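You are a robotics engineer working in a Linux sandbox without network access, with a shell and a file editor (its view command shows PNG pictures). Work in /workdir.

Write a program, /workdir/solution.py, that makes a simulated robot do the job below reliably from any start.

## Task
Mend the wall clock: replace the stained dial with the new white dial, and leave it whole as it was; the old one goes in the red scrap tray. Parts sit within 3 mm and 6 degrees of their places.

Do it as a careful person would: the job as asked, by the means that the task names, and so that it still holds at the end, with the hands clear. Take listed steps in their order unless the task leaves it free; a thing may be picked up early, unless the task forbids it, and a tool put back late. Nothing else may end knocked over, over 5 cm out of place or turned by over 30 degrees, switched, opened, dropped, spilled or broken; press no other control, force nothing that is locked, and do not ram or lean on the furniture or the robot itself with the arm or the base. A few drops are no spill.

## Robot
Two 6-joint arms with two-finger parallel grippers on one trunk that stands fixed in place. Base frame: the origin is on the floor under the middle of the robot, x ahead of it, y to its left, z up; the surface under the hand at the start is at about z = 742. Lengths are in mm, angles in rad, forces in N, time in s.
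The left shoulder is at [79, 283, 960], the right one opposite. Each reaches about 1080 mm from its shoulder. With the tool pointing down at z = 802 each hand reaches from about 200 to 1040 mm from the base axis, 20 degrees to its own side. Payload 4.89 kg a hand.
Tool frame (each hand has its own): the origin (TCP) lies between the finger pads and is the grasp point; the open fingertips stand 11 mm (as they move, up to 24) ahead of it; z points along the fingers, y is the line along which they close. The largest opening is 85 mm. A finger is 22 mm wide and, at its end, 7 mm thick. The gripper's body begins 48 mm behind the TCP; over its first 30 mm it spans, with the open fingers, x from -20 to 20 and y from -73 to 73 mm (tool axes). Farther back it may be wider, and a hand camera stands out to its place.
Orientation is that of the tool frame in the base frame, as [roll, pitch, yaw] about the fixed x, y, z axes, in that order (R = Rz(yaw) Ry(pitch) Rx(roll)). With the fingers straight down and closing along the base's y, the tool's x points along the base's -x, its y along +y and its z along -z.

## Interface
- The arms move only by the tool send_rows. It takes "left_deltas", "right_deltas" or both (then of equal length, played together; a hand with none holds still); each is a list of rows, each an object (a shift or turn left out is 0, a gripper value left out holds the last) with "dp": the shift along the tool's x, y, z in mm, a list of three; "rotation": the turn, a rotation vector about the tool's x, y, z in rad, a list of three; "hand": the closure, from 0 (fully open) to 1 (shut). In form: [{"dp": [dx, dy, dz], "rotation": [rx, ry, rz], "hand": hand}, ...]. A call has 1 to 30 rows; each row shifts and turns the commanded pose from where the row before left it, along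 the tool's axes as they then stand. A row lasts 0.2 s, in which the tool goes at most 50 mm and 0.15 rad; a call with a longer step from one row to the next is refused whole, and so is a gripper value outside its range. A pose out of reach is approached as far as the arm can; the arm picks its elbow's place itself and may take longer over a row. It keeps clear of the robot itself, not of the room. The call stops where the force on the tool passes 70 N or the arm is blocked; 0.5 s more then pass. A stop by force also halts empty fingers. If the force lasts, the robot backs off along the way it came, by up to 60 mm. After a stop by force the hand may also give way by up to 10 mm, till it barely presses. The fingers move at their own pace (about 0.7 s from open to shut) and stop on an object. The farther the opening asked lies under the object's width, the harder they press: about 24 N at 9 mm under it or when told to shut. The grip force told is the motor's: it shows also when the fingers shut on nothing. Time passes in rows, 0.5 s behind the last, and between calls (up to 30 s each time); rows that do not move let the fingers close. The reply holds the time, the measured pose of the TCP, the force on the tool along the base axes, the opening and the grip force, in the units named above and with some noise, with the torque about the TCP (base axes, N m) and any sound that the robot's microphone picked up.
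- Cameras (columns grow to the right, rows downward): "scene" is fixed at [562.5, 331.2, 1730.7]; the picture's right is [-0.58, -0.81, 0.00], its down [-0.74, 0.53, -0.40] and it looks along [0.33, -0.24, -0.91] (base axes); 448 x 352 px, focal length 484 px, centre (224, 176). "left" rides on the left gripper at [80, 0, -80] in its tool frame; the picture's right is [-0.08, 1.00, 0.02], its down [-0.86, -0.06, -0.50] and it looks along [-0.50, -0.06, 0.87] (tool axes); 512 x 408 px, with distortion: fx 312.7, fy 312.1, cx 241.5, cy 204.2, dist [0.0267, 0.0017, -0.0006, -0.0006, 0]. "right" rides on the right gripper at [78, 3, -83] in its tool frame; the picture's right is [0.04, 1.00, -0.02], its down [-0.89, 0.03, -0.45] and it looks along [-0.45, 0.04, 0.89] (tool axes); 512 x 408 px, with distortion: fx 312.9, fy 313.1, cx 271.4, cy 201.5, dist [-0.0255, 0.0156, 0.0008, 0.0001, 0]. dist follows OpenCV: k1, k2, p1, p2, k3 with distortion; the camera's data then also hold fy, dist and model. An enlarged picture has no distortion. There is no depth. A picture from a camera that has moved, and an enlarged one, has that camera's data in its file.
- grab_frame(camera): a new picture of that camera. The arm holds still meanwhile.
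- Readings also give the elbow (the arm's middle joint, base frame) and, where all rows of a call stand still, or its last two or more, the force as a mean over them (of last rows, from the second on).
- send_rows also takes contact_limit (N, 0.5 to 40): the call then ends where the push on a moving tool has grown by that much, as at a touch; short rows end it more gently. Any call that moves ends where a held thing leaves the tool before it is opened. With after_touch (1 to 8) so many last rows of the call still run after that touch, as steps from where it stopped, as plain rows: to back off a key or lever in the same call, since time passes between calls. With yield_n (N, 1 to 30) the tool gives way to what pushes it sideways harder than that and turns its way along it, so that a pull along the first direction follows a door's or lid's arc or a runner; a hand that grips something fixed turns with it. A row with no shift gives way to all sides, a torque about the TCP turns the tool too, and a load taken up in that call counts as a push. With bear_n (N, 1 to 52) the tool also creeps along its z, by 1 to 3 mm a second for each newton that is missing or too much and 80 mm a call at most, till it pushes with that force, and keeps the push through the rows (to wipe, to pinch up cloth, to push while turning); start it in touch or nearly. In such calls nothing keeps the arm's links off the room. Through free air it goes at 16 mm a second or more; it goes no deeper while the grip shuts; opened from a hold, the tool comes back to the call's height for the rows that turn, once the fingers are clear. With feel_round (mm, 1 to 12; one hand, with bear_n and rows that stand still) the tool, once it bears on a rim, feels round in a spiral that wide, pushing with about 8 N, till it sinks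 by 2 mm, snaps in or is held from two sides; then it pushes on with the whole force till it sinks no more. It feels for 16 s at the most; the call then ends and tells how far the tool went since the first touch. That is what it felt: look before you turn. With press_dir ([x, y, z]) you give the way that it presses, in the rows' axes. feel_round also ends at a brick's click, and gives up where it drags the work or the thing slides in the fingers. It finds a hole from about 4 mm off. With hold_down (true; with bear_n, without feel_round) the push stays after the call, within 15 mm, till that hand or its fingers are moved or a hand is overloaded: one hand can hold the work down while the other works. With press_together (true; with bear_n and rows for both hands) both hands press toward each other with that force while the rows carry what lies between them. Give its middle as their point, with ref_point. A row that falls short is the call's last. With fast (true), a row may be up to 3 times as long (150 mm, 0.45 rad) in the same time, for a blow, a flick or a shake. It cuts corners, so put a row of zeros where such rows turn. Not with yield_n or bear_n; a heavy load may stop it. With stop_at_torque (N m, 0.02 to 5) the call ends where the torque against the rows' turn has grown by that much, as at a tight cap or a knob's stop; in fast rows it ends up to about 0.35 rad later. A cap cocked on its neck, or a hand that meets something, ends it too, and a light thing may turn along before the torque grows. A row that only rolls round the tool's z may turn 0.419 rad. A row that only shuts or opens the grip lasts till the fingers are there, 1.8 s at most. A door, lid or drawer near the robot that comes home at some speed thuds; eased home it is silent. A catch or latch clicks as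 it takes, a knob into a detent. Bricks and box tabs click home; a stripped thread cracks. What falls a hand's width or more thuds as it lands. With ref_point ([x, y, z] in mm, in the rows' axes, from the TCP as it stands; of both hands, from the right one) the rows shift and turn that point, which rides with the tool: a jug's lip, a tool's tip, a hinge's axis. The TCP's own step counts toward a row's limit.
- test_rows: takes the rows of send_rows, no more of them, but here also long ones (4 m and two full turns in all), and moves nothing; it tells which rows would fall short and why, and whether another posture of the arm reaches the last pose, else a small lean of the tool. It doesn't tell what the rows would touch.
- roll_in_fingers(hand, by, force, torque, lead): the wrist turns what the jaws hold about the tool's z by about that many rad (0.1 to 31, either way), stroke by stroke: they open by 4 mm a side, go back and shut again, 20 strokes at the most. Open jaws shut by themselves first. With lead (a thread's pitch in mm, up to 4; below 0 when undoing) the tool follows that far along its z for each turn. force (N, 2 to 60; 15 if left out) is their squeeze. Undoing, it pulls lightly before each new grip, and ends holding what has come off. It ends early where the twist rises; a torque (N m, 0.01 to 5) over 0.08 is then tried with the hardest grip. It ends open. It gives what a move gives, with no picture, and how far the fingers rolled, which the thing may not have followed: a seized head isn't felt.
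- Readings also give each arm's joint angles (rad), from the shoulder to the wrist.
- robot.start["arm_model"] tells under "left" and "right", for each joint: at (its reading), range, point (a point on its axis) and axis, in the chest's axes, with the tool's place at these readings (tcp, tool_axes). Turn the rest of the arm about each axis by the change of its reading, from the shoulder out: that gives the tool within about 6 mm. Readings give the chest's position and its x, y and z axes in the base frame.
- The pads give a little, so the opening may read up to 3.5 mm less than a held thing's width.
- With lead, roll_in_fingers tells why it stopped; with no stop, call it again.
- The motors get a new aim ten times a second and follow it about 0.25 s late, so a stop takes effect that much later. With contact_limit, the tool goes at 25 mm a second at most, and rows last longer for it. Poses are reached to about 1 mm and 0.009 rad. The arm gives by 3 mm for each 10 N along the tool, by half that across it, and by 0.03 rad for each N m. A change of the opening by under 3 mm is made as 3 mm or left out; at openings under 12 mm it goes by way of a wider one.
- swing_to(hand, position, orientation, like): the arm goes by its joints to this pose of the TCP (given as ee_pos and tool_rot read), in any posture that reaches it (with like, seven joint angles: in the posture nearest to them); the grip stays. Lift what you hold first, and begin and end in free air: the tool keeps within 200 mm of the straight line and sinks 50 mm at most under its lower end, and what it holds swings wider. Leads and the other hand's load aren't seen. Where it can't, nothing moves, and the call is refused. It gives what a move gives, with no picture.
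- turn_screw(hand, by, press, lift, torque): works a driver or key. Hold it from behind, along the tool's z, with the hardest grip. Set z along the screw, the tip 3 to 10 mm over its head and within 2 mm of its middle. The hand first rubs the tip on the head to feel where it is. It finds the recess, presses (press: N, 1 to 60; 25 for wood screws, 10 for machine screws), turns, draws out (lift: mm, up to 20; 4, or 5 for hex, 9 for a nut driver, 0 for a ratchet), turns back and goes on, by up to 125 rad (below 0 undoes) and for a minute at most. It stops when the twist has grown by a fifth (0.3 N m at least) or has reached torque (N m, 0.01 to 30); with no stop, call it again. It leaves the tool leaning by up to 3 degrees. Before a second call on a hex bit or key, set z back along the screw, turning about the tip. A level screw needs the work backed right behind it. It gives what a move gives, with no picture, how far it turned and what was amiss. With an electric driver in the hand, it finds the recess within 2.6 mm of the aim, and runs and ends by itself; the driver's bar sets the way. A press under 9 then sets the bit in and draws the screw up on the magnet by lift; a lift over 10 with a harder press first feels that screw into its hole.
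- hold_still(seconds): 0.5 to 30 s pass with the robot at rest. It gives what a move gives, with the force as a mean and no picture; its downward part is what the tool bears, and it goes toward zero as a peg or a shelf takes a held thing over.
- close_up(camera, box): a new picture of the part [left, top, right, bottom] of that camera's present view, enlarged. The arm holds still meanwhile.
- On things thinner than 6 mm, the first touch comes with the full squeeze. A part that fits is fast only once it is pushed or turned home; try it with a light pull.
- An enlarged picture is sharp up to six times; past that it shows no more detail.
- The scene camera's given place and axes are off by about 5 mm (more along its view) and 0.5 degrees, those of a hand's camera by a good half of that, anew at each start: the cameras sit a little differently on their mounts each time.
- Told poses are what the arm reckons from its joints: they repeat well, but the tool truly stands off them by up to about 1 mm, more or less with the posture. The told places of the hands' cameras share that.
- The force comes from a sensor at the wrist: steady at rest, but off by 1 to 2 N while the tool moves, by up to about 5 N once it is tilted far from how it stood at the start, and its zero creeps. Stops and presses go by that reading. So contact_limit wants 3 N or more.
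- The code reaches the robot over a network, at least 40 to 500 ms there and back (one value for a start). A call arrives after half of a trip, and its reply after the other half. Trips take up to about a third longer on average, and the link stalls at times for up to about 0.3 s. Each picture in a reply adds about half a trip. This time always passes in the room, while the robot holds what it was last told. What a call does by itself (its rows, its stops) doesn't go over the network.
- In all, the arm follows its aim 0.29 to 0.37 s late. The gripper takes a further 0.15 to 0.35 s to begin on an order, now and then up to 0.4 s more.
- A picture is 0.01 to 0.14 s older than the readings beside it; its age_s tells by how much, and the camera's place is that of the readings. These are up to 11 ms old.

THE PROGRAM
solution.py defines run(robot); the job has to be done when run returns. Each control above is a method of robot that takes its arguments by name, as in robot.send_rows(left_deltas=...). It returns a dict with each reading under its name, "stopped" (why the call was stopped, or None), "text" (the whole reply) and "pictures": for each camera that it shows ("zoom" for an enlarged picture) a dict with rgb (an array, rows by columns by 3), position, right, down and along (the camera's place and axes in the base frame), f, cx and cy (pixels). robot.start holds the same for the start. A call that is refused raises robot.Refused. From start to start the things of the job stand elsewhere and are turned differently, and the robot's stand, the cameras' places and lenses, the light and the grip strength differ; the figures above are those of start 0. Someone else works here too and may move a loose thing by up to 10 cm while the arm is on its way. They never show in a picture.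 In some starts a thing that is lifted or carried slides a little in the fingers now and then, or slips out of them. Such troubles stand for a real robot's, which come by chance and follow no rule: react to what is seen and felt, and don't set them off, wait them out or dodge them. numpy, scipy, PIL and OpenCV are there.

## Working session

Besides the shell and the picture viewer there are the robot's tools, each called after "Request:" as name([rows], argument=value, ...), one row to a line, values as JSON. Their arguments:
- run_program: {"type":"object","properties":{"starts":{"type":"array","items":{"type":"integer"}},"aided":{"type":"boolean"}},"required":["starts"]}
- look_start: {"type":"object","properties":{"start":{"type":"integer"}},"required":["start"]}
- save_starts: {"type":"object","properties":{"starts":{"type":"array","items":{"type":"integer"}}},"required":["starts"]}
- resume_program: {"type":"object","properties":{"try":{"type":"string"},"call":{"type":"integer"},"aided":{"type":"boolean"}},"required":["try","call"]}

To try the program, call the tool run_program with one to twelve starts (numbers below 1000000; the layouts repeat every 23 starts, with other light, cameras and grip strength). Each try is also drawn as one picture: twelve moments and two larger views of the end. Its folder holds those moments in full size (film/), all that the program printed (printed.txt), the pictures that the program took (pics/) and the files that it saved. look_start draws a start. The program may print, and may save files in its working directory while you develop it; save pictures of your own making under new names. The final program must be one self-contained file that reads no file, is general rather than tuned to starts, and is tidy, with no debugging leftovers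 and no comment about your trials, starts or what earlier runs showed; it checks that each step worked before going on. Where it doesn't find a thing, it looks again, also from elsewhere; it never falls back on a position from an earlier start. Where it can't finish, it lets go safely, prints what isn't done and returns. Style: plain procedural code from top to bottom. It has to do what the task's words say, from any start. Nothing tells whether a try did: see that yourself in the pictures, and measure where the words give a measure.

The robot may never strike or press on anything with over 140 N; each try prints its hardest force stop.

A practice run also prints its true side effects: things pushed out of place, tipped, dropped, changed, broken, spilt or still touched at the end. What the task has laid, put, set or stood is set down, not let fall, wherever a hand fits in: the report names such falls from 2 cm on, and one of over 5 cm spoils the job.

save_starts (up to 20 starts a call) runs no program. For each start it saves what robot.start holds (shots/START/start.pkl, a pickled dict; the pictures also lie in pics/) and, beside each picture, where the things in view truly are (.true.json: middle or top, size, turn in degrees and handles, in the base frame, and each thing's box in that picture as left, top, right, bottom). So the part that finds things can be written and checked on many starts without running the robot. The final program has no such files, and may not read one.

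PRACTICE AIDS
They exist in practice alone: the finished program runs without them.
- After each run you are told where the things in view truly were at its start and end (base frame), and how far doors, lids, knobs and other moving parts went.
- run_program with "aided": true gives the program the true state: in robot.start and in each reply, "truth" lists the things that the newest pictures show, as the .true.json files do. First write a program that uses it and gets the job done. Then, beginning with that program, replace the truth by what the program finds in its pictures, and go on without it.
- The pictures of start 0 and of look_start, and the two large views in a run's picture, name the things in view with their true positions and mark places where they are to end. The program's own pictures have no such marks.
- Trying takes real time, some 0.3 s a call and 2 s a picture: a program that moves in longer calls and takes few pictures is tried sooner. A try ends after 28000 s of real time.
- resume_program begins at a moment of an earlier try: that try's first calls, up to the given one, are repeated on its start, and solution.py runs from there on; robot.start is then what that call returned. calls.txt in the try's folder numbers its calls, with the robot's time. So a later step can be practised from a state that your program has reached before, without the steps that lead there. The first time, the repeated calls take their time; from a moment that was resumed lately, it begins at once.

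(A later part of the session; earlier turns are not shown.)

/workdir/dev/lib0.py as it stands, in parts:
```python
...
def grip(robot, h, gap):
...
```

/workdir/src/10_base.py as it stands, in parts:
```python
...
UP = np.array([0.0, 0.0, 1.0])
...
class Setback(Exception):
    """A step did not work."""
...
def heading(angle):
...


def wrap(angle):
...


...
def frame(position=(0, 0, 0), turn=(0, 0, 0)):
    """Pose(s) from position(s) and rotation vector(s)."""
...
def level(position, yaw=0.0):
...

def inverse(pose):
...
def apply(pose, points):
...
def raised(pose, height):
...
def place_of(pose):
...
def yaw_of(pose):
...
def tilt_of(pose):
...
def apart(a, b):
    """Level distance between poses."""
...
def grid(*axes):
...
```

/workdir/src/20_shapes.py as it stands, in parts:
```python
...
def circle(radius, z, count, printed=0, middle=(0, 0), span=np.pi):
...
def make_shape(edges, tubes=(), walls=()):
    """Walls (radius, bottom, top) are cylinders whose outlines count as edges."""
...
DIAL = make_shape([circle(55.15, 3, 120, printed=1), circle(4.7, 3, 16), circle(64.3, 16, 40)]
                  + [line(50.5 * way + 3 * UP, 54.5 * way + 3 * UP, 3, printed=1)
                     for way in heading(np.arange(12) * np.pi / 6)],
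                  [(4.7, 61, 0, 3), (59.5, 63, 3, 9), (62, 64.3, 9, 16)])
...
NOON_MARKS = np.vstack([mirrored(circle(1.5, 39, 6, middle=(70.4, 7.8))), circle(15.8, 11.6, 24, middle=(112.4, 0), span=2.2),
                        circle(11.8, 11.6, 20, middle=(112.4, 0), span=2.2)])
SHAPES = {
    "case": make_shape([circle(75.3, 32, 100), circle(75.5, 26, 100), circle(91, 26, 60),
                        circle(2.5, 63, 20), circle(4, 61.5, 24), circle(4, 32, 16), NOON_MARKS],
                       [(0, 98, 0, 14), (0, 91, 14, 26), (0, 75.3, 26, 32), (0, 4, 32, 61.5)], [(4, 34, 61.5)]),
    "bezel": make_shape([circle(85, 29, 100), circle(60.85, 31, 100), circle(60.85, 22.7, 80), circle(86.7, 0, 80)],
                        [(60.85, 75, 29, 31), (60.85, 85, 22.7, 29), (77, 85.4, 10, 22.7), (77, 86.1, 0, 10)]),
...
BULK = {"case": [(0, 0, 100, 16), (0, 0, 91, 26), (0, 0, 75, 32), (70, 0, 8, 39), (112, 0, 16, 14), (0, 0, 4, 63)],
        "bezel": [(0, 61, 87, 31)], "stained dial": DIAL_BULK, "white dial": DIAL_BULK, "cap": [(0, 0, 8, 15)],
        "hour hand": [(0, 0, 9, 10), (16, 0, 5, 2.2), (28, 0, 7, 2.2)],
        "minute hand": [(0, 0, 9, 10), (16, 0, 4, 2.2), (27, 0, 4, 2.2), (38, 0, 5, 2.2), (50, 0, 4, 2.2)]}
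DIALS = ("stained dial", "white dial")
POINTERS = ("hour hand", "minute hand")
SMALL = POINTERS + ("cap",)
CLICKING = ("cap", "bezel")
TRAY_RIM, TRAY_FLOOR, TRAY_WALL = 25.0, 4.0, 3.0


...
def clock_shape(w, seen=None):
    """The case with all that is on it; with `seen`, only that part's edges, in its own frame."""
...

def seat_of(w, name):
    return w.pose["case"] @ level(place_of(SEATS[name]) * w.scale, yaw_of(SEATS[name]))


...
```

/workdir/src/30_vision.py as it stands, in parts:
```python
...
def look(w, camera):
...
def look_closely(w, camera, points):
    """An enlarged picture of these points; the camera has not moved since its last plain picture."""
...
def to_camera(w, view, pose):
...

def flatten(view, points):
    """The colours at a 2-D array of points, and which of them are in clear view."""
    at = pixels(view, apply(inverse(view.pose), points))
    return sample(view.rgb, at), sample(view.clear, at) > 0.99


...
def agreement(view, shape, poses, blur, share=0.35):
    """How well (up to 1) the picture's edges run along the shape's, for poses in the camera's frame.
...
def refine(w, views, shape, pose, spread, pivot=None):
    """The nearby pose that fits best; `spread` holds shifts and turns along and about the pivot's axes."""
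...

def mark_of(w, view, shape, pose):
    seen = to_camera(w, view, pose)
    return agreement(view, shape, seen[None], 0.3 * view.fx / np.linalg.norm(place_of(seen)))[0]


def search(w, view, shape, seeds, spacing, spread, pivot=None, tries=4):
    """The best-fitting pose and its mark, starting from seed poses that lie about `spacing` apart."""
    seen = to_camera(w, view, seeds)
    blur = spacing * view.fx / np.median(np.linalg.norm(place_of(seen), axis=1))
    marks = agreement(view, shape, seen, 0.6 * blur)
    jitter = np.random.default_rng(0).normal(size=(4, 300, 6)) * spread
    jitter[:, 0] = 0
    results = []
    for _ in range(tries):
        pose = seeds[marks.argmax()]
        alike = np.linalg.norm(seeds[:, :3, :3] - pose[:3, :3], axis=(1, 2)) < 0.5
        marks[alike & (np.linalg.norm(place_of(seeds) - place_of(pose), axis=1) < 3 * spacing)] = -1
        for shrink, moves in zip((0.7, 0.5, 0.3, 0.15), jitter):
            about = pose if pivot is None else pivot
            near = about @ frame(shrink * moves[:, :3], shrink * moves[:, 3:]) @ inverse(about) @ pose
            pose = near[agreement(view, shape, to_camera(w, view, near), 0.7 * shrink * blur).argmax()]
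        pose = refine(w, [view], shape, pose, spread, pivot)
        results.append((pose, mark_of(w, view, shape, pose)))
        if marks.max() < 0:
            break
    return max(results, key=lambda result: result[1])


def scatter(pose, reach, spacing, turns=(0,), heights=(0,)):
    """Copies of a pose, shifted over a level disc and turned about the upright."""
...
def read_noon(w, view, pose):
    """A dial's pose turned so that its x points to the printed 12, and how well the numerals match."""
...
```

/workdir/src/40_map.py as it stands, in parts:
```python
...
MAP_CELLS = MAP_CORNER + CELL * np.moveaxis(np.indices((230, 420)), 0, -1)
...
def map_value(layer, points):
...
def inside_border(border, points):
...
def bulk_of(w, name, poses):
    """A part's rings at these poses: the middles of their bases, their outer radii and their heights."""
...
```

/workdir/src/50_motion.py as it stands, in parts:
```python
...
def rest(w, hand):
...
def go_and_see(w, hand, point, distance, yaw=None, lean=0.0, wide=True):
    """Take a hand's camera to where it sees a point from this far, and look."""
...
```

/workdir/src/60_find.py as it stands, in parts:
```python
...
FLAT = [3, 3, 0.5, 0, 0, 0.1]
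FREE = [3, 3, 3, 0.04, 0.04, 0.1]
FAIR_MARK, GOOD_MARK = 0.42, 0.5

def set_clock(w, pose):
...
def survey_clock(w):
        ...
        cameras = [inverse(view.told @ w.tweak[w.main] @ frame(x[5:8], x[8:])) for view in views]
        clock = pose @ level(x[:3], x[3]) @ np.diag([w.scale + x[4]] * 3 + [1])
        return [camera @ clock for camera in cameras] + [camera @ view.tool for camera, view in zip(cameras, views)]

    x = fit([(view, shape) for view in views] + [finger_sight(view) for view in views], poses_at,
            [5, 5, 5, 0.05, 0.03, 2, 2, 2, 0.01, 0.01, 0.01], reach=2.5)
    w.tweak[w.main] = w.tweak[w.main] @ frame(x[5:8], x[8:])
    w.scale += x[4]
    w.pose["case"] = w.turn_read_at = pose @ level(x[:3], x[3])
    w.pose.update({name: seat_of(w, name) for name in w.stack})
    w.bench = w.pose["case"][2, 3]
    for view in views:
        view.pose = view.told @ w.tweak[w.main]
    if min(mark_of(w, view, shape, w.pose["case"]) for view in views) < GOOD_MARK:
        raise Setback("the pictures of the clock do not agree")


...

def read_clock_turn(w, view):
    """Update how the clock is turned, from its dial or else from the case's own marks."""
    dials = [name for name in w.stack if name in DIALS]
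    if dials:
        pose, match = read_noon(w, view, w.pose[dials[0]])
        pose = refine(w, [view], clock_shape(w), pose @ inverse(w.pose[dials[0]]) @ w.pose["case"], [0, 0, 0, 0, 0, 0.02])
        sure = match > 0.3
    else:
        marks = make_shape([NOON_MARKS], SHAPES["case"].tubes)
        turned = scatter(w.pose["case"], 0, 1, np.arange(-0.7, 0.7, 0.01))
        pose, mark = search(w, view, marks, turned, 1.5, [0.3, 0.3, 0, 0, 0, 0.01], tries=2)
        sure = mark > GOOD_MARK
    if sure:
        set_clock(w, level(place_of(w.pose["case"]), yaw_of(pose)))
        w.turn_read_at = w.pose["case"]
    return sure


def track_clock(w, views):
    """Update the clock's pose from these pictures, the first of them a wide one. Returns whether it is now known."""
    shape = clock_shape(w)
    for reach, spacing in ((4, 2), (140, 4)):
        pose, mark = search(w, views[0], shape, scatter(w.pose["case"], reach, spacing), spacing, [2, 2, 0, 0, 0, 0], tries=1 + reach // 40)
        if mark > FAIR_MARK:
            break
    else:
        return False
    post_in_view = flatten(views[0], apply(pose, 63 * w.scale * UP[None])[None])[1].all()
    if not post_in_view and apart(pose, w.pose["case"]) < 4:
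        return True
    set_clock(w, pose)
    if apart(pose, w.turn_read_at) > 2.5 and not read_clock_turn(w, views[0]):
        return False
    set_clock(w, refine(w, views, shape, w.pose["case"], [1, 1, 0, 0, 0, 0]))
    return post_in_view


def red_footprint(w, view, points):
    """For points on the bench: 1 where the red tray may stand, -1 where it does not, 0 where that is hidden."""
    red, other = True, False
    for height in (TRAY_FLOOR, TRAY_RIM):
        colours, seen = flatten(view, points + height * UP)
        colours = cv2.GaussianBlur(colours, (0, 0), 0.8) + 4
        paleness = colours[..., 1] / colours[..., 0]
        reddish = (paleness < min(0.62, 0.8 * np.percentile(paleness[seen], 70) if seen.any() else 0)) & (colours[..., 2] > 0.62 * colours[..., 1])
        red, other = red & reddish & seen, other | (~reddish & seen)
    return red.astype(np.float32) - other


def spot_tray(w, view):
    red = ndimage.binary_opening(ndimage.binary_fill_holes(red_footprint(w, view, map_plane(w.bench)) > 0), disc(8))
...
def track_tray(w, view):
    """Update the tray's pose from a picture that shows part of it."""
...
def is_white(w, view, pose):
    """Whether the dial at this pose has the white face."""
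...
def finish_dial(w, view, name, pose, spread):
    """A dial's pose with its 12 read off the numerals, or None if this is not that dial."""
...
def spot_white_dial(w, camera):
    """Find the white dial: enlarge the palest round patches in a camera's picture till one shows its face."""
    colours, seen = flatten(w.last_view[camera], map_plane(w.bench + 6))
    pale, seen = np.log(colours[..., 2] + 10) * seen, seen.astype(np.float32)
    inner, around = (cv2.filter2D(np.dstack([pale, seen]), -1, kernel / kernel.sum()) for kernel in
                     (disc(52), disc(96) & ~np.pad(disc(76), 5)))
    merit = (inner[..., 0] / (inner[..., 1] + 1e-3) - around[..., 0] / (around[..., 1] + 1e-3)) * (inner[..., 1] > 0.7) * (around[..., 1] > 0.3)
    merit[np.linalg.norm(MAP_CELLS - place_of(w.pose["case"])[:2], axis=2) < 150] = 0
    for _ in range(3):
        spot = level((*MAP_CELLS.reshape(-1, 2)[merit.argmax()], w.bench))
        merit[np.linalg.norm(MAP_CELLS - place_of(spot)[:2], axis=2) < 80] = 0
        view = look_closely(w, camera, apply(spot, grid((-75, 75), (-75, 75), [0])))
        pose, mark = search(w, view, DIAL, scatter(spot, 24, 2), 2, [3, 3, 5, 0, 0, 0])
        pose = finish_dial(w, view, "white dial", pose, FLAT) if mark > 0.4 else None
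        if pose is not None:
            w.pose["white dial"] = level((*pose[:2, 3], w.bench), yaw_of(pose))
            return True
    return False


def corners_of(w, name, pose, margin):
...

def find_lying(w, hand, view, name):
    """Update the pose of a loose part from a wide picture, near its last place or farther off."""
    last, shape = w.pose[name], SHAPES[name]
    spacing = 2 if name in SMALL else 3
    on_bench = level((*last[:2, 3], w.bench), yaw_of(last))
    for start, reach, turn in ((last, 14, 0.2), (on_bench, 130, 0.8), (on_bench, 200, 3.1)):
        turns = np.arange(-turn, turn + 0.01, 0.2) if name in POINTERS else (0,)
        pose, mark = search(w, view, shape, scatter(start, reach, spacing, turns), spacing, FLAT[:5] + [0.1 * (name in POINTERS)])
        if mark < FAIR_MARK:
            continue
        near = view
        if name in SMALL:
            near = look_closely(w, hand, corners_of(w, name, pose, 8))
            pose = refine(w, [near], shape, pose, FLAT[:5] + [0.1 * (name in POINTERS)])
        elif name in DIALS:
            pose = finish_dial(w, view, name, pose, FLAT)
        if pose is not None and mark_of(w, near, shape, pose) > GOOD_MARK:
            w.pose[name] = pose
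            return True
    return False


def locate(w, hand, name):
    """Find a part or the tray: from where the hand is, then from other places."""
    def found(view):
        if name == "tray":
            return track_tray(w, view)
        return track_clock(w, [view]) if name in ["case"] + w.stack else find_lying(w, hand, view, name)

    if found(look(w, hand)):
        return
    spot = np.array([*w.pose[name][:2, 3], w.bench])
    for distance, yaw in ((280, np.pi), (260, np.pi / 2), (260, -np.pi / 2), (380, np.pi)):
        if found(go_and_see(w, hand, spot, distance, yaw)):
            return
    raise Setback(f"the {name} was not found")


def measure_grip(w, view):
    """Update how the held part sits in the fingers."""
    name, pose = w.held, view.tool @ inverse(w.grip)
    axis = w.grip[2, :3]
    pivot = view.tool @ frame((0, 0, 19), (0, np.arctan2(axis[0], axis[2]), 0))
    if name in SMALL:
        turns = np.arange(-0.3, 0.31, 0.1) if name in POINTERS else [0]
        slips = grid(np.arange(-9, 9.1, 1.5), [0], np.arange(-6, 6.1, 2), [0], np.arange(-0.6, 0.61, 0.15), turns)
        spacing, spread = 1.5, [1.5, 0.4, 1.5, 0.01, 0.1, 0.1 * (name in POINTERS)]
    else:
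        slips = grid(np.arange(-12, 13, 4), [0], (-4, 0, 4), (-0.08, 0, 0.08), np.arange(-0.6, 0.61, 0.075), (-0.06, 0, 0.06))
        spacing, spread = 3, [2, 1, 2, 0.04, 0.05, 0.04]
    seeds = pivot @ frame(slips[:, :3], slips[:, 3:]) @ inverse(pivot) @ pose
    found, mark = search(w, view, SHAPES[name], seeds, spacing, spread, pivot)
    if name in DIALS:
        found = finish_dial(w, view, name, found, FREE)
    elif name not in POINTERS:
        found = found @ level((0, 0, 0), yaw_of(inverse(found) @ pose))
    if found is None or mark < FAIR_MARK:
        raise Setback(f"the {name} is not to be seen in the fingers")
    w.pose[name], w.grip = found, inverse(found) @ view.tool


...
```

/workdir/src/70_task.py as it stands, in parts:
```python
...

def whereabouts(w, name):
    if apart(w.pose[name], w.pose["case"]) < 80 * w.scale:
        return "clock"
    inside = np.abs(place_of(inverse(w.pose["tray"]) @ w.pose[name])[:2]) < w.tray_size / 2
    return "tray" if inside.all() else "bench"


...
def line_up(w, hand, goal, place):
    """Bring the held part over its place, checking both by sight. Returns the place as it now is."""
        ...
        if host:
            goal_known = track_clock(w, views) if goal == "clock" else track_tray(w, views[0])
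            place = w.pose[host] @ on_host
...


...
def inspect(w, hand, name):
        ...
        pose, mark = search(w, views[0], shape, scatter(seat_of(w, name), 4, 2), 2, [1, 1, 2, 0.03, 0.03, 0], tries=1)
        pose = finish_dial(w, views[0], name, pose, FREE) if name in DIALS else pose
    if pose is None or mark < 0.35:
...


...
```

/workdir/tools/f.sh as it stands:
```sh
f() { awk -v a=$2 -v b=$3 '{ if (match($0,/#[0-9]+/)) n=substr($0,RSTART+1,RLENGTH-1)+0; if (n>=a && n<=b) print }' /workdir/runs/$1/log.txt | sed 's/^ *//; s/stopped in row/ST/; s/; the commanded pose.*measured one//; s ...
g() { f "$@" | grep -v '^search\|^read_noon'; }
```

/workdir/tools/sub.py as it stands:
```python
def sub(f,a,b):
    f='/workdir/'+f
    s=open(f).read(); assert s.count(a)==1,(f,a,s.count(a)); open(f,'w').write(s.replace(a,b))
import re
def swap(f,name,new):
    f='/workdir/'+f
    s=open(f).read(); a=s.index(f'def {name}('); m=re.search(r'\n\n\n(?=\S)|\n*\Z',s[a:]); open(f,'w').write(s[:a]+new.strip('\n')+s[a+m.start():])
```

```bash
cd /workdir; for r in 014_start1 015_start{0,3,4,5,6,7,9,10,11}; do echo -n "$r: "; grep "heard" runs/$r/log.txt | sed -E "s/^ *#([0-9]+) t=[0-9]+ (.) [0-9]+r (\{[^}]*\})? ?p=[^F]*F=\[[^,]*,[^,]*, ([^]]*)\].*heard: ([^']*)'.*/\2 F\4 \5;/" | tr '\n' ' '; echo; done; . tools/f.sh; g 015_start4 58 84 | cut -c1-150; grep -h "other arm" runs/015*/log.txt | cut -c1-60
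```

```text
014_start1: l F-1.5 pop; l F-0.2 pop; l F30.4 snap; l F5.8 snap; 
015_start0: l F-1.1 pop; l F-1.2 pop; l F11.9 snap; r F0.4 snap; 
015_start3: l F-0.6 pop; l F-0.1 pop; 
015_start4: l F-2.3 pop; l F-0.2 pop; l F40.8 snap; l F12.4 snap; 
015_start5: l F-1.0 pop; l F-0.2 pop; l F13.1 snap; r F19.8 snap; 
015_start6: l F-1.8 pop; l F-0.6 pop; 
015_start7: l F-1.9 pop; l F-0.9 pop; l F10.7 snap; r F19.1 snap; 
015_start9: l F-1.2 pop; l F0.0 pop; l F52.9 snap; r F10.3 snap; 
015_start10: l F-1.2 pop; l F0.5 pop; 
015_start11: l F-2.2 pop; l F-0.1 pop; l F20.5 snap; r F4.9 snap; 
#58 t=122 r 26r {lim8} p=[826.4,77.2,805.3] F=[0.3,-1.8,0.4] gap=0.0/30 
#59 t=123 r 2r {lim5} p=[826.5,77.1,805.4] F=[0.4,-2.0,0.6] gap=0.0/30 
#60 t=124 r 2r p=[826.7,77.9,805.3] F=[0.4,-1.9,0.5] gap=0.0/30 
#61 t=127 r 13r {lim4} p=[826.4,78.0,801.5] F=[0.5,-1.4,1.0] gap=0.0/32 ST 9 
#62 t=130 r 12r {'bear_n': 20,'hold_down': True} p=[827.0,77.8,800.9] F=[-4.7,-2.3,19.9] gap=0.0/32 
#63 t=132 l 4r p=[840.2,131.9,825.3] F=[2.9,-0.1,-4.0] gap=16.8/42 otherF=[-4.6,-2.4,20.1] [827.2,77.8,800.9] 
#64 t=133 l 4r p=[840.2,131.9,825.3] F=[4.0,-0.2,-7.6] gap=16.8/42 otherF=[-4.2,-2.2,20.2] [827.3,77.9,800.9] 
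#65 t=135 l 4r p=[840.2,131.8,825.3] F=[5.2,-0.5,-11.3] gap=16.8/42 otherF=[-4.3,-2.4,20.4] [827.4,77.8,800.9] 
#66 t=136 l 4r p=[840.0,132.0,825.3] F=[5.0,-0.2,-14.8] gap=16.8/43 otherF=[-4.6,-2.2,20.8] [827.4,78.0,800.9] 
#67 t=139 r 12r {'bear_n': 52,'hold_down': True} p=[827.5,77.6,800.5] F=[-12.5,-4.9,53.7] gap=0.0/32 otherF=[8.1,-0.2,-16.5] [839.9,132.1,825.3] 
#68 t=141 l 4r p=[839.9,132.1,825.3] F=[10.3,-0.9,-20.6] gap=16.8/42 otherF=[-12.7,-5.3,53.8] [827.7,77.3,800.7] 
#69 t=142 l 4r p=[839.9,132.1,825.3] F=[11.5,-1.4,-24.1] gap=16.8/42 otherF=[-13.0,-5.1,53.9] [827.8,77.3,800.7] 
#70 t=144 l 4r p=[839.8,132.1,825.5] F=[9.5,-1.5,-28.7] gap=16.8/42 otherF=[-12.9,-5.3,54.4] [827.8,77.3,800.7] 
#71 t=146 l 4r p=[839.6,131.9,825.8] F=[9.8,-1.3,-30.7] gap=16.8/42 otherF=[-13.3,-5.5,54.5] [827.8,77.3,800.8] 
#72 t=147 l 4r p=[839.3,131.4,826.9] F=[9.3,-2.1,-32.5] gap=16.8/42 otherF=[-14.3,-5.9,55.0] [827.7,77.1,801.2] 
#73 t=149 l 4r p=[838.3,131.0,828.4] F=[8.2,-3.8,-35.6] gap=16.8/42 otherF=[-14.3,-5.4,54.5] [827.5,77.3,801.6] 
#74 t=150 l 4r p=[838.2,130.4,829.2] F=[9.1,-5.1,-38.1] gap=16.8/42 otherF=[-14.9,-7.6,54.8] [827.5,77.0,801.9] 
#75 t=152 l 4r p=[837.4,130.4,830.6] F=[6.7,-3.2,-38.9] gap=16.8/42 otherF=[-13.9,-5.1,54.4] [827.3,77.2,802.1] 
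#76 t=153 l 4r p=[837.3,130.6,832.4] F=[6.2,-5.0,-40.5] gap=16.8/42 otherF=[-14.1,-5.3,54.9] [827.5,77.2,802.1] 
#77 t=156 l 4r p=[840.0,132.0,854.2] F=[0.0,0.2,-0.2] gap=16.8/42 otherF=[-10.5,-2.6,52.2] [827.2,78.7,800.5] ['heard: pop']
#78 t=159 r 12r p=[826.3,79.3,801.6] F=[0.5,-1.7,1.5] gap=0.0/32 
#79 t=162 r 11r p=[825.1,-16.0,867.3] F=[0.2,-1.1,0.1] gap=0.0/30 
#80 t=166 r 16r p=[428.5,-268.0,1061.5] F=[0.0,-0.4,0.8] gap=0.0/30 
#81 t=169 l 5r p=[840.4,132.3,842.3] F=[-0.1,0.3,-0.6] gap=16.8/42 
-- line_up
#82 t=171 l 10r p=[772.4,-24.3,812.9] F=[0.1,0.1,-0.4] gap=16.8/42 
measure_grip cap at [772.8 -26.68 783.29] yaw 7.8 tilt 3.6 ERR [-0.2 0.32 1.29] yaw -8.2 truetilt 4 intool [ 2.06 -0.02 29.7 ]
-- set_down
```

View /workdir/runs/015_start8/film.png

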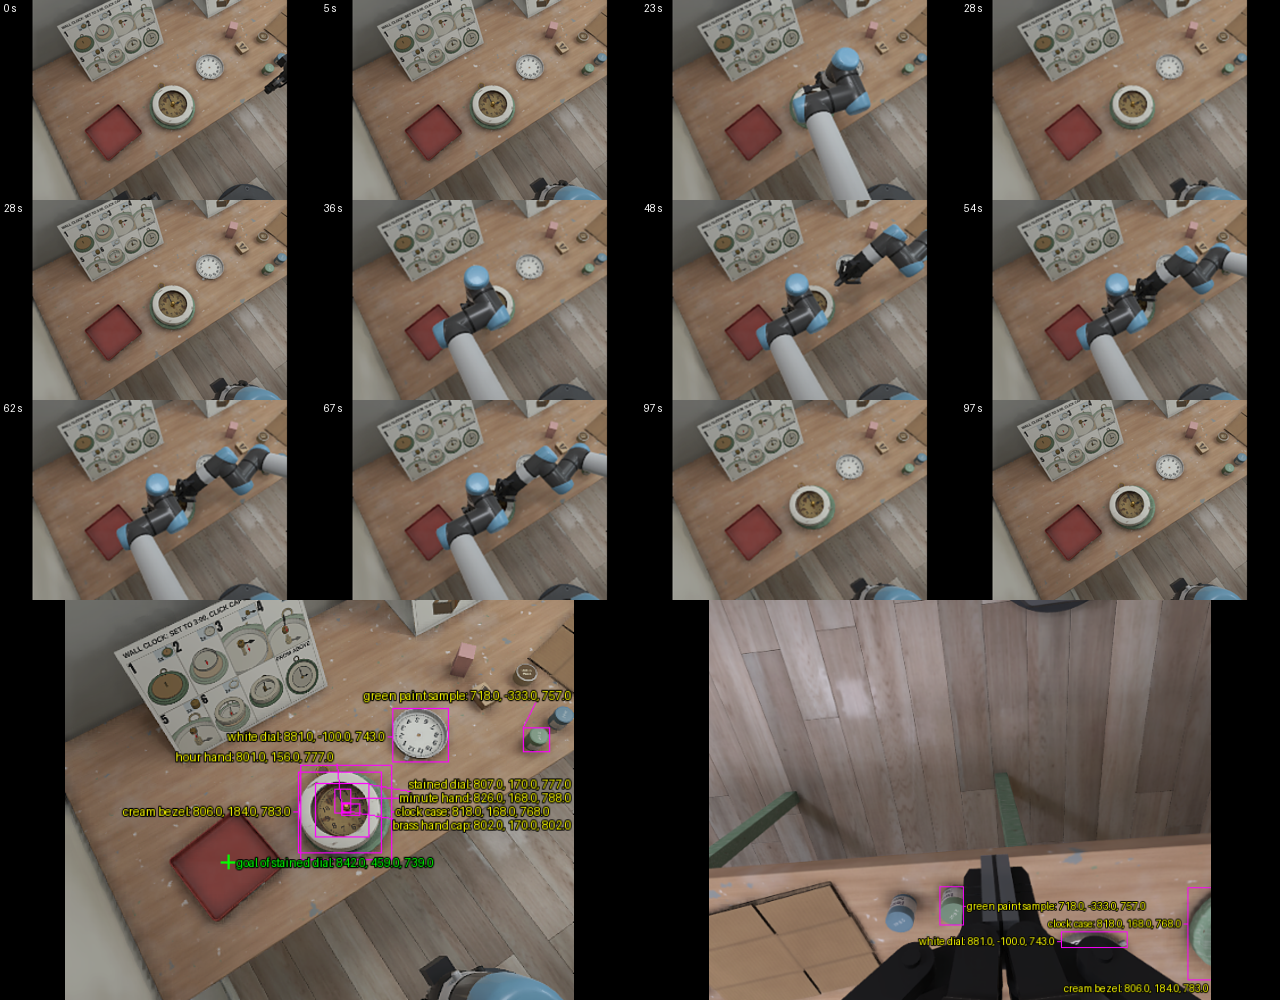

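```bash
cd /workdir && cp -r src tmp/src_v015 && python3 - <<'E'
import sys; sys.path.insert(0,'tools')
from sub import *
# ---------- shapes
sub('src/20_shapes.py','''CLICKING = ("cap", "bezel")
''','''CLICKING = ("cap", "bezel")
MENDED = ["white dial", "hour hand", "minute hand", "cap", "bezel"]
''')
sub('src/20_shapes.py','''def seat_of(w, name):''','''def blade_of(shape):
    """The edges of a pointer without its hub."""
    return shape.edges[shape.edges[:, 0] > 9.5]


def hull_of(w, name):
    """Points of a part on which it may rest."""
    if name in SMALL:
        return SHAPES[name].edges[::4, :3] * w.scale
    return circle(61 if name in DIALS else 82, 0, 48)[:, :3] * w.scale


def seat_of(w, name):''')
# ---------- vision
swap('src/30_vision.py','mark_of','''
def marks_of(w, views, shape, poses, blur=0.3):
    """How well the pictures, blurred by so many mm, show the shape at each pose."""
    marks = 0
    for view in views:
        seen = to_camera(w, view, poses)
        marks += agreement(view, shape, seen, blur * view.fx / np.median(np.linalg.norm(place_of(seen), axis=1)))
    return marks / len(views)


def mark_of(w, views, shape, pose):
    return marks_of(w, views, shape, pose[None])[0]
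''')
swap('src/30_vision.py','search','''
def search(w, views, shape, seeds, spacing, spread, pivot=None, tries=4):
    """The best-fitting pose and its mark, starting from seed poses that lie about `spacing` apart."""
    marks = marks_of(w, views, shape, seeds, 0.6 * spacing)
    jitter = np.random.default_rng(0).normal(size=(4, 300, 6)) * spread
    jitter[:, 0] = 0
    results = []
    for _ in range(tries):
        pose = seeds[marks.argmax()]
        axes = slice(0 if spread[5] else 2, 3)
        alike = np.linalg.norm(seeds[:, :3, axes] - pose[:3, axes], axis=(1, 2)) < 0.4
        marks[alike & (np.linalg.norm(place_of(seeds) - place_of(pose), axis=1) < 3 * spacing)] = -1
        for shrink, moves in zip((0.7, 0.5, 0.3, 0.15), jitter):
            about = pose if pivot is None else pivot
            near = about @ frame(shrink * moves[:, :3], shrink * moves[:, 3:]) @ inverse(about) @ pose
            pose = near[marks_of(w, views, shape, near, 0.7 * shrink * spacing).argmax()]
        pose = refine(w, views, shape, pose, spread, pivot)
        results.append((pose, mark_of(w, views, shape, pose)))
        if marks.max() < 0:
            break
    return max(results, key=lambda result: result[1])
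''')
sub('src/30_vision.py','''def flatten(view, points):''','''def in_sight(w, view, pose, edges):
    """The share of these edges that lies in the clear part of the picture."""
    return flatten(view, apply(pose, edges[:, :3] * w.scale)[None])[1].mean()


def flatten(view, points):''')
# ---------- map
swap('src/40_map.py','terrain','''
def terrain(w, without=(), spots=MAP_CELLS, margin=2.0):
    """The height of whatever stands on each spot or within a margin of it, but for the named things."""
    heights = w.bench + map_value(w.clutter, spots)
    for name, pose in w.pose.items():
        if name in without:
            continue
        if name == "tray":
            outside = (np.abs((spots - pose[:2, 3]) @ pose[:2, :2]) - w.tray_size / 2).max(-1)
            on_rim = outside > -TRAY_WALL - 2 - margin
            heights = np.maximum(heights, (outside < 1 + margin) * (w.bench + np.where(on_rim, TRAY_RIM, TRAY_FLOOR)))
            continue
        for (_, inner, _, _), middle, outer, height in zip(BULK[name], *bulk_of(w, name, pose)):
            distance = np.linalg.norm(spots - middle[:2], axis=-1)
            top = middle[2] + max(0, height * pose[2, 2]) + outer * np.sin(tilt_of(pose))
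            heights = np.maximum(heights, (distance > inner * w.scale - margin) * (distance < outer + margin) * top)
    return heights


def whereabouts(w, name):
    """Where a part is: on its seat on the "clock", flat on the "bench" or in the "tray", or else "astray"."""
    pose = w.pose[name]
    if name in w.stack:
        return "clock"
    in_tray = (np.abs(place_of(inverse(w.pose["tray"]) @ pose)[:2]) < w.tray_size / 2).all()
    flat = tilt_of(pose) < (0.12 if name in SMALL else 0.04) and abs(pose[2, 3] - w.bench - in_tray * TRAY_FLOOR) < 3
    if not flat or (name in SMALL and terrain(w, [name], pose[:2, 3], 0) > w.bench + map_value(w.clutter, pose[:2, 3])):
        return "astray"
    return "tray" if in_tray else "bench"
''')
swap('src/70_task.py','whereabouts','')
s=open('src/70_task.py').read().replace('\n\n\n\n\n\n','\n\n\n'); open('src/70_task.py','w').write(s)
# ---------- find
s=open('src/60_find.py').read()
s=s.replace('search(w, view, ','search(w, [view], ').replace('mark_of(w, view, ','mark_of(w, [view], ').replace('w.pose["case"] = w.turn_read_at = pose','w.pose["case"] = pose')
open('src/60_find.py','w').write(s)
swap('src/60_find.py','read_clock_turn','''
def read_clock_turn(w, views):
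    """Update how the clock is turned, from its dial or else from the case's own marks. Returns whether that worked."""
    if w.stack and w.stack[0] in DIALS:
        pose, match = read_noon(w, views[0], w.pose[w.stack[0]])
        pose = refine(w, views[:1], clock_shape(w, w.stack[0]), pose, [0, 0, 0, 0, 0, 0.02])
        pose, sure = pose @ inverse(w.pose[w.stack[0]]) @ w.pose["case"], match > FAIR_MATCH
    else:
        marks = make_shape([NOON_MARKS], SHAPES["case"].tubes)
        turned = scatter(w.pose["case"], 0, 1, np.arange(-0.7, 0.7, 0.01))
        pose, mark = search(w, views[-1:], marks, turned, 1.5, [0.1, 0.1, 0.3, 0, 0, 0.01], tries=3)
        sure = mark > FAIR_MARK and in_sight(w, views[-1], pose, NOON_MARKS) > 0.7
    if sure:
        set_clock(w, level(place_of(w.pose["case"]), yaw_of(pose)))
    return sure
''')
swap('src/60_find.py','track_clock','''
def track_clock(w, views):
    """Update the clock's pose from these pictures, the first of them a wide one. Returns whether it is now known."""
    shape, before, was_known = clock_shape(w), w.pose["case"], w.clock_known
    w.clock_known = False
    for reach, spacing in ((4, 2), (140, 4)):
        pose, mark = search(w, views[:1], shape, scatter(before, reach, spacing), spacing, [2, 2, 0, 0, 0, 0], tries=1 + reach // 40)
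        if mark > FAIR_MARK:
            break
    else:
        return False
    if in_sight(w, views[0], pose, 63 * UP[None]):
        set_clock(w, refine(w, views, shape, pose, [1, 1, 0, 0, 0, 0]))
        w.clock_known = read_clock_turn(w, views) or (was_known and apart(pose, before) < 2.5)
        set_clock(w, refine(w, views, shape, w.pose["case"], [1, 1, 0, 0, 0, 0]))
    elif apart(pose, before) < 4:
        w.clock_known = was_known
    else:
        set_clock(w, pose)
    return w.clock_known


def read_pointers(w, view):
    """Update where the pointers on the clock point, as far as this picture shows them."""
    for name in set(w.stack) & set(POINTERS):
        blade = make_shape([blade_of(SHAPES[name])], clock_shape(w, name).tubes)
        if in_sight(w, view, w.pose[name], blade.edges) > 0.7:
            turned = scatter(w.pose[name], 0, 1, np.arange(0, 6.28, 0.03))
            pose, mark = search(w, [view], blade, turned, 1, [0, 0, 0, 0, 0, 0.03], tries=2)
            if mark > max(GOOD_MARK, mark_of(w, [view], blade, w.pose[name]) + 0.1):
                w.pose[name] = pose
''')
swap('src/60_find.py','finish_dial','''
def confirmed(w, views, name, pose, mark, spread):
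    """A pose that a search came up with, a dial's with its 12 read off the numerals; or None if this is not that part."""
    if name in DIALS:
        view = max(views, key=lambda each: in_sight(w, each, pose, DIAL.edges))
        pose, match = read_noon(w, view, pose)
        sure = mark > POOR_MARK and match > FAIR_MATCH and is_white(w, view, pose) == (name == "white dial")
        return refine(w, views, DIAL, pose, spread) if sure else None
    if name in CLICKING:
        pose = pose @ level((0, 0, 0), yaw_of(inverse(pose) @ w.pose[name]))
    return pose if mark > FAIR_MARK else None
''')
sub('src/60_find.py','FAIR_MARK, GOOD_MARK = 0.42, 0.5','POOR_MARK, FAIR_MARK, GOOD_MARK = 0.3, 0.42, 0.5\nFAIR_MATCH = 0.33')
sub('src/60_find.py','''finish_dial(w, view, "white dial", pose, FLAT) if mark > 0.4 else None''','''confirmed(w, [view], "white dial", pose, mark, FLAT)''')
swap('src/60_find.py','find_lying','''
def find_lying(w, hand, view, name):
    """Update the pose of a loose part that is still about where it was. Returns whether it is."""
    shape, spread = SHAPES[name], FLAT[:5] + [0.1 * (name in POINTERS)]
    seeds = scatter(w.pose[name], 12, 2, (-0.2, 0, 0.2) if name in POINTERS else (0,))
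    pose, mark = search(w, [view], shape, seeds, 2, spread, level(place_of(w.pose[name])))
    if name in SMALL and mark > POOR_MARK:
        view = look_closely(w, hand, corners_of(w, name, pose, 8))
        pose, mark = search(w, [view], shape, pose[None], 1, np.multiply(spread, 0.4), level(place_of(pose)))
    pose = confirmed(w, [view], name, pose, mark, FLAT)
    if pose is None or (name not in DIALS and mark < GOOD_MARK):
        return False
    w.pose[name] = pose
    return True


def resting_poses(w, name, spot, reach, count):
    """Random poses in which a part may have come to rest near a spot."""
    faces = [(0, 0, 0)] * 2 + [(1.57, 0, 0), (-1.57, 0, 0), (np.pi, 0, 0)] * (name in SMALL)
    faces = w.dice.choice(faces, count)
    slant = w.dice.normal(0, 0.2, (count, 3)) * [1, 1, 0] * (w.dice.random((count, 1)) < (0.3 if name in SMALL else 0.9))
    slant[:, 1] += 0.12 * np.abs(np.sin(faces[:, 0])) * (name in POINTERS)
    angles, yaws = w.dice.uniform(0, 2 * np.pi, (2, count))
    poses = level(spot + reach * np.sqrt(w.dice.random((count, 1))) * heading(angles), yaws) @ frame(turn=slant) @ frame(turn=faces)
    hull, heights = apply(poses, hull_of(w, name)), terrain(w, [name], margin=w.dice.choice([-3, 1]))
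    heights[heights == w.bench + w.clutter] = w.bench
    return raised(poses, (map_value(heights, hull) - hull[..., 2]).max(1))


def hunt(w, hand, name, spot, reach):
    """Look at a spot from two sides for a part that may lie there any way up. Returns its pose, its mark and the pictures."""
    region = spot + (reach + np.abs(hull_of(w, name)).max()) * heading(np.arange(0, 6.28, 0.5))
    yaw = np.arctan2(*(w.shoulder[hand] - spot)[1::-1]) + w.dice.uniform(-0.5, 0.5)
    views = []
    for turn in sorted((-0.9, 0.9), key=lambda each: abs(wrap(yaw + each - yaw_of(w.aim[hand])))):
        go_and_see(w, hand, spot, 130 + 0.4 * np.ptp(region[:, 0]), yaw + turn)
        views.append(look_closely(w, hand, region))
    seeds = []
    for _ in range(4 + int(reach) // 8):
        poses = resting_poses(w, name, spot, reach, 20000)
        for other in ("case", *SMALL) if name in SMALL else ():
            if other not in (name, "case") and other not in w.stack:
                poses = poses[apart(poses, w.pose[other]) > 13]
        seeds.append(poses[np.argsort(-marks_of(w, views, SHAPES[name], poses, 1.5))[:200]])
    spread = [2, 2, 2, 0.15, 0.15, 0.15 * (name in POINTERS)] if name in SMALL else FREE[:5] + [0]
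    return *search(w, views, SHAPES[name], np.vstack(seeds), 2.5, spread, tries=16), views


def find_again(w, hand, name):
    """Find a part that was moved or has fallen, ever farther from where it was. Returns whether that worked."""
    last = place_of(w.pose[name])
    for spot, reach in ((last, 50), (last, 130), *((last + 200 * way, 130) for way in heading(np.arange(6) * np.pi / 3))):
        spot[2] = min(terrain(w, [name], spot[:2]), w.bench + 35)
        if inside_border(w.front, spot) < -60 or np.linalg.norm((spot - w.shoulder[hand])[:2]) > 1050:
            continue
        pose, mark, _ = hunt(w, hand, name, spot, reach)
        if mark > POOR_MARK:
            pose, mark, views = hunt(w, hand, name, place_of(pose), 14)
            pose = confirmed(w, views, name, pose, mark, FREE)
            if pose is not None and (name in DIALS or mark > GOOD_MARK):
                w.pose[name] = pose
                if apart(pose, w.pose["case"]) < 4 and pose[2, 3] < w.bench + (31 if name == "bezel" else 62) * w.scale:
                    w.stack.append(name)
                elif whereabouts(w, name) == "bench":
                    w.pose[name] = level((*pose[:2, 3], w.bench), yaw_of(pose))
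                return True
    return False
''')
sub('src/60_find.py','''        for other in ("case", *SMALL) if name in SMALL else ():
            if other not in (name, "case") and other not in w.stack:
                poses = poses[apart(poses, w.pose[other]) > 13]
''','''        for other in set(SMALL) - {name, *w.stack}:
            poses = poses[(apart(poses, w.pose[other]) > 13) | (name not in SMALL)]
''')
swap('src/60_find.py','locate','''
def locate(w, hand, name):
    """Find a thing: from where the hand is, then from other places."""
    view = look(w, hand)
    if name not in ("tray", "case", *w.stack):
        if find_lying(w, hand, view, name) or find_again(w, hand, name):
            return
        raise Setback(f"the {name} was not found")
    for distance, yaw in ((280, np.pi), (260, np.pi / 2), (260, -np.pi / 2), (380, np.pi), (200, np.pi)):
        if name == "tray" and track_tray(w, view):
            return
        if name != "tray" and track_clock(w, [view]):
            read_pointers(w, view)
            return
        view = go_and_see(w, hand, place_of(w.pose[name]), distance, yaw)
    raise Setback(f"the {name} was not found")
''')
swap('src/60_find.py','measure_grip','''
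def measure_grip(w, view):
    """Update how the held part sits in the fingers. Returns whether the picture shows that."""
    name, pose = w.held, view.tool @ inverse(w.grip)
    w.pose[name] = pose
    pivot = view.tool @ frame((0, 0, 19), (0, np.arctan2(w.grip[2, 0], w.grip[2, 2]), 0))
    if name in SMALL:
        turns = np.arange(-0.3, 0.31, 0.1) if name in POINTERS else [0]
        slips = grid(np.arange(-9, 9.1, 1.5), [0], np.arange(-6, 6.1, 2), [0], np.arange(-0.6, 0.61, 0.15), turns)
        spacing, spread = 1.5, [1.5, 0.4, 1.5, 0.01, 0.1, 0.1 * (name in POINTERS)]
    else:
        slips = grid(np.arange(-12, 13, 4), [0], (-4, 0, 4), (-0.08, 0, 0.08), np.arange(-0.6, 0.61, 0.075), (-0.06, 0, 0.06))
        spacing, spread = 3, [2, 1, 2, 0.04, 0.05, 0.04]
    seeds = pivot @ frame(slips[:, :3], slips[:, 3:]) @ inverse(pivot) @ pose
    as_before = search(w, [view], SHAPES[name], pose[None], spacing / 2, np.multiply(spread, 0.5), pivot)
    slid = search(w, [view], SHAPES[name], seeds, spacing, spread, pivot, tries=10)
    found = confirmed(w, [view], name, *(slid if slid[1] > as_before[1] + 0.02 else as_before), FREE)
    if found is not None:
        w.pose[name], w.grip = found, inverse(found) @ view.tool
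    return found is not None
''')
E
grep -n "def " src/70_task.py
```

```text
9:def opening(w, name):
13:def pinches(places, yaws, rolls, leans, depth):
22:def grips_for(w, name):
40:def touches(w, hand, points, leans):
47:def helping_touches(w, helper, points):
53:def side_by_side(tools, gap, others, costs):
60:def steadying_poses(w, helper, name):
74:def tray_places(w, grips):
85:def places_for(w, name, goal, grips):
97:def reach_costs(w, hand, name, tools, ignoring=None):
102:def plan_move(w, name, goal):
133:def holding(w, hand):
138:def touch(w, hand, tool):
146:def bear(w, hand, force):
152:def way_in(tool):
158:def lend_hand(w, helper, tool):
166:def withdraw(w, helper):
175:def pull_off(w, hand, name):
200:def pick_up(w, name, goal):
235:def hover_height(w, goal, place):
242:def look_past_load(w, hand, goal):
254:def vantage(w, hand, view, above, goal):
269:def line_up(w, hand, goal, place):
290:def height_over(w, hand, tool):
294:def let_go(w, hand):
303:def set_down(w, hand, place):
316:def seat_error(w, name):
322:def inspect(w, hand, name):
344:def press_home(w, hand, name):
375:def snapped(w):
379:def mount(w, hand, place):
402:def recover(w):
418:def bring(w, name, goal):
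436:def new_world(robot):
449:def run(robot):
```

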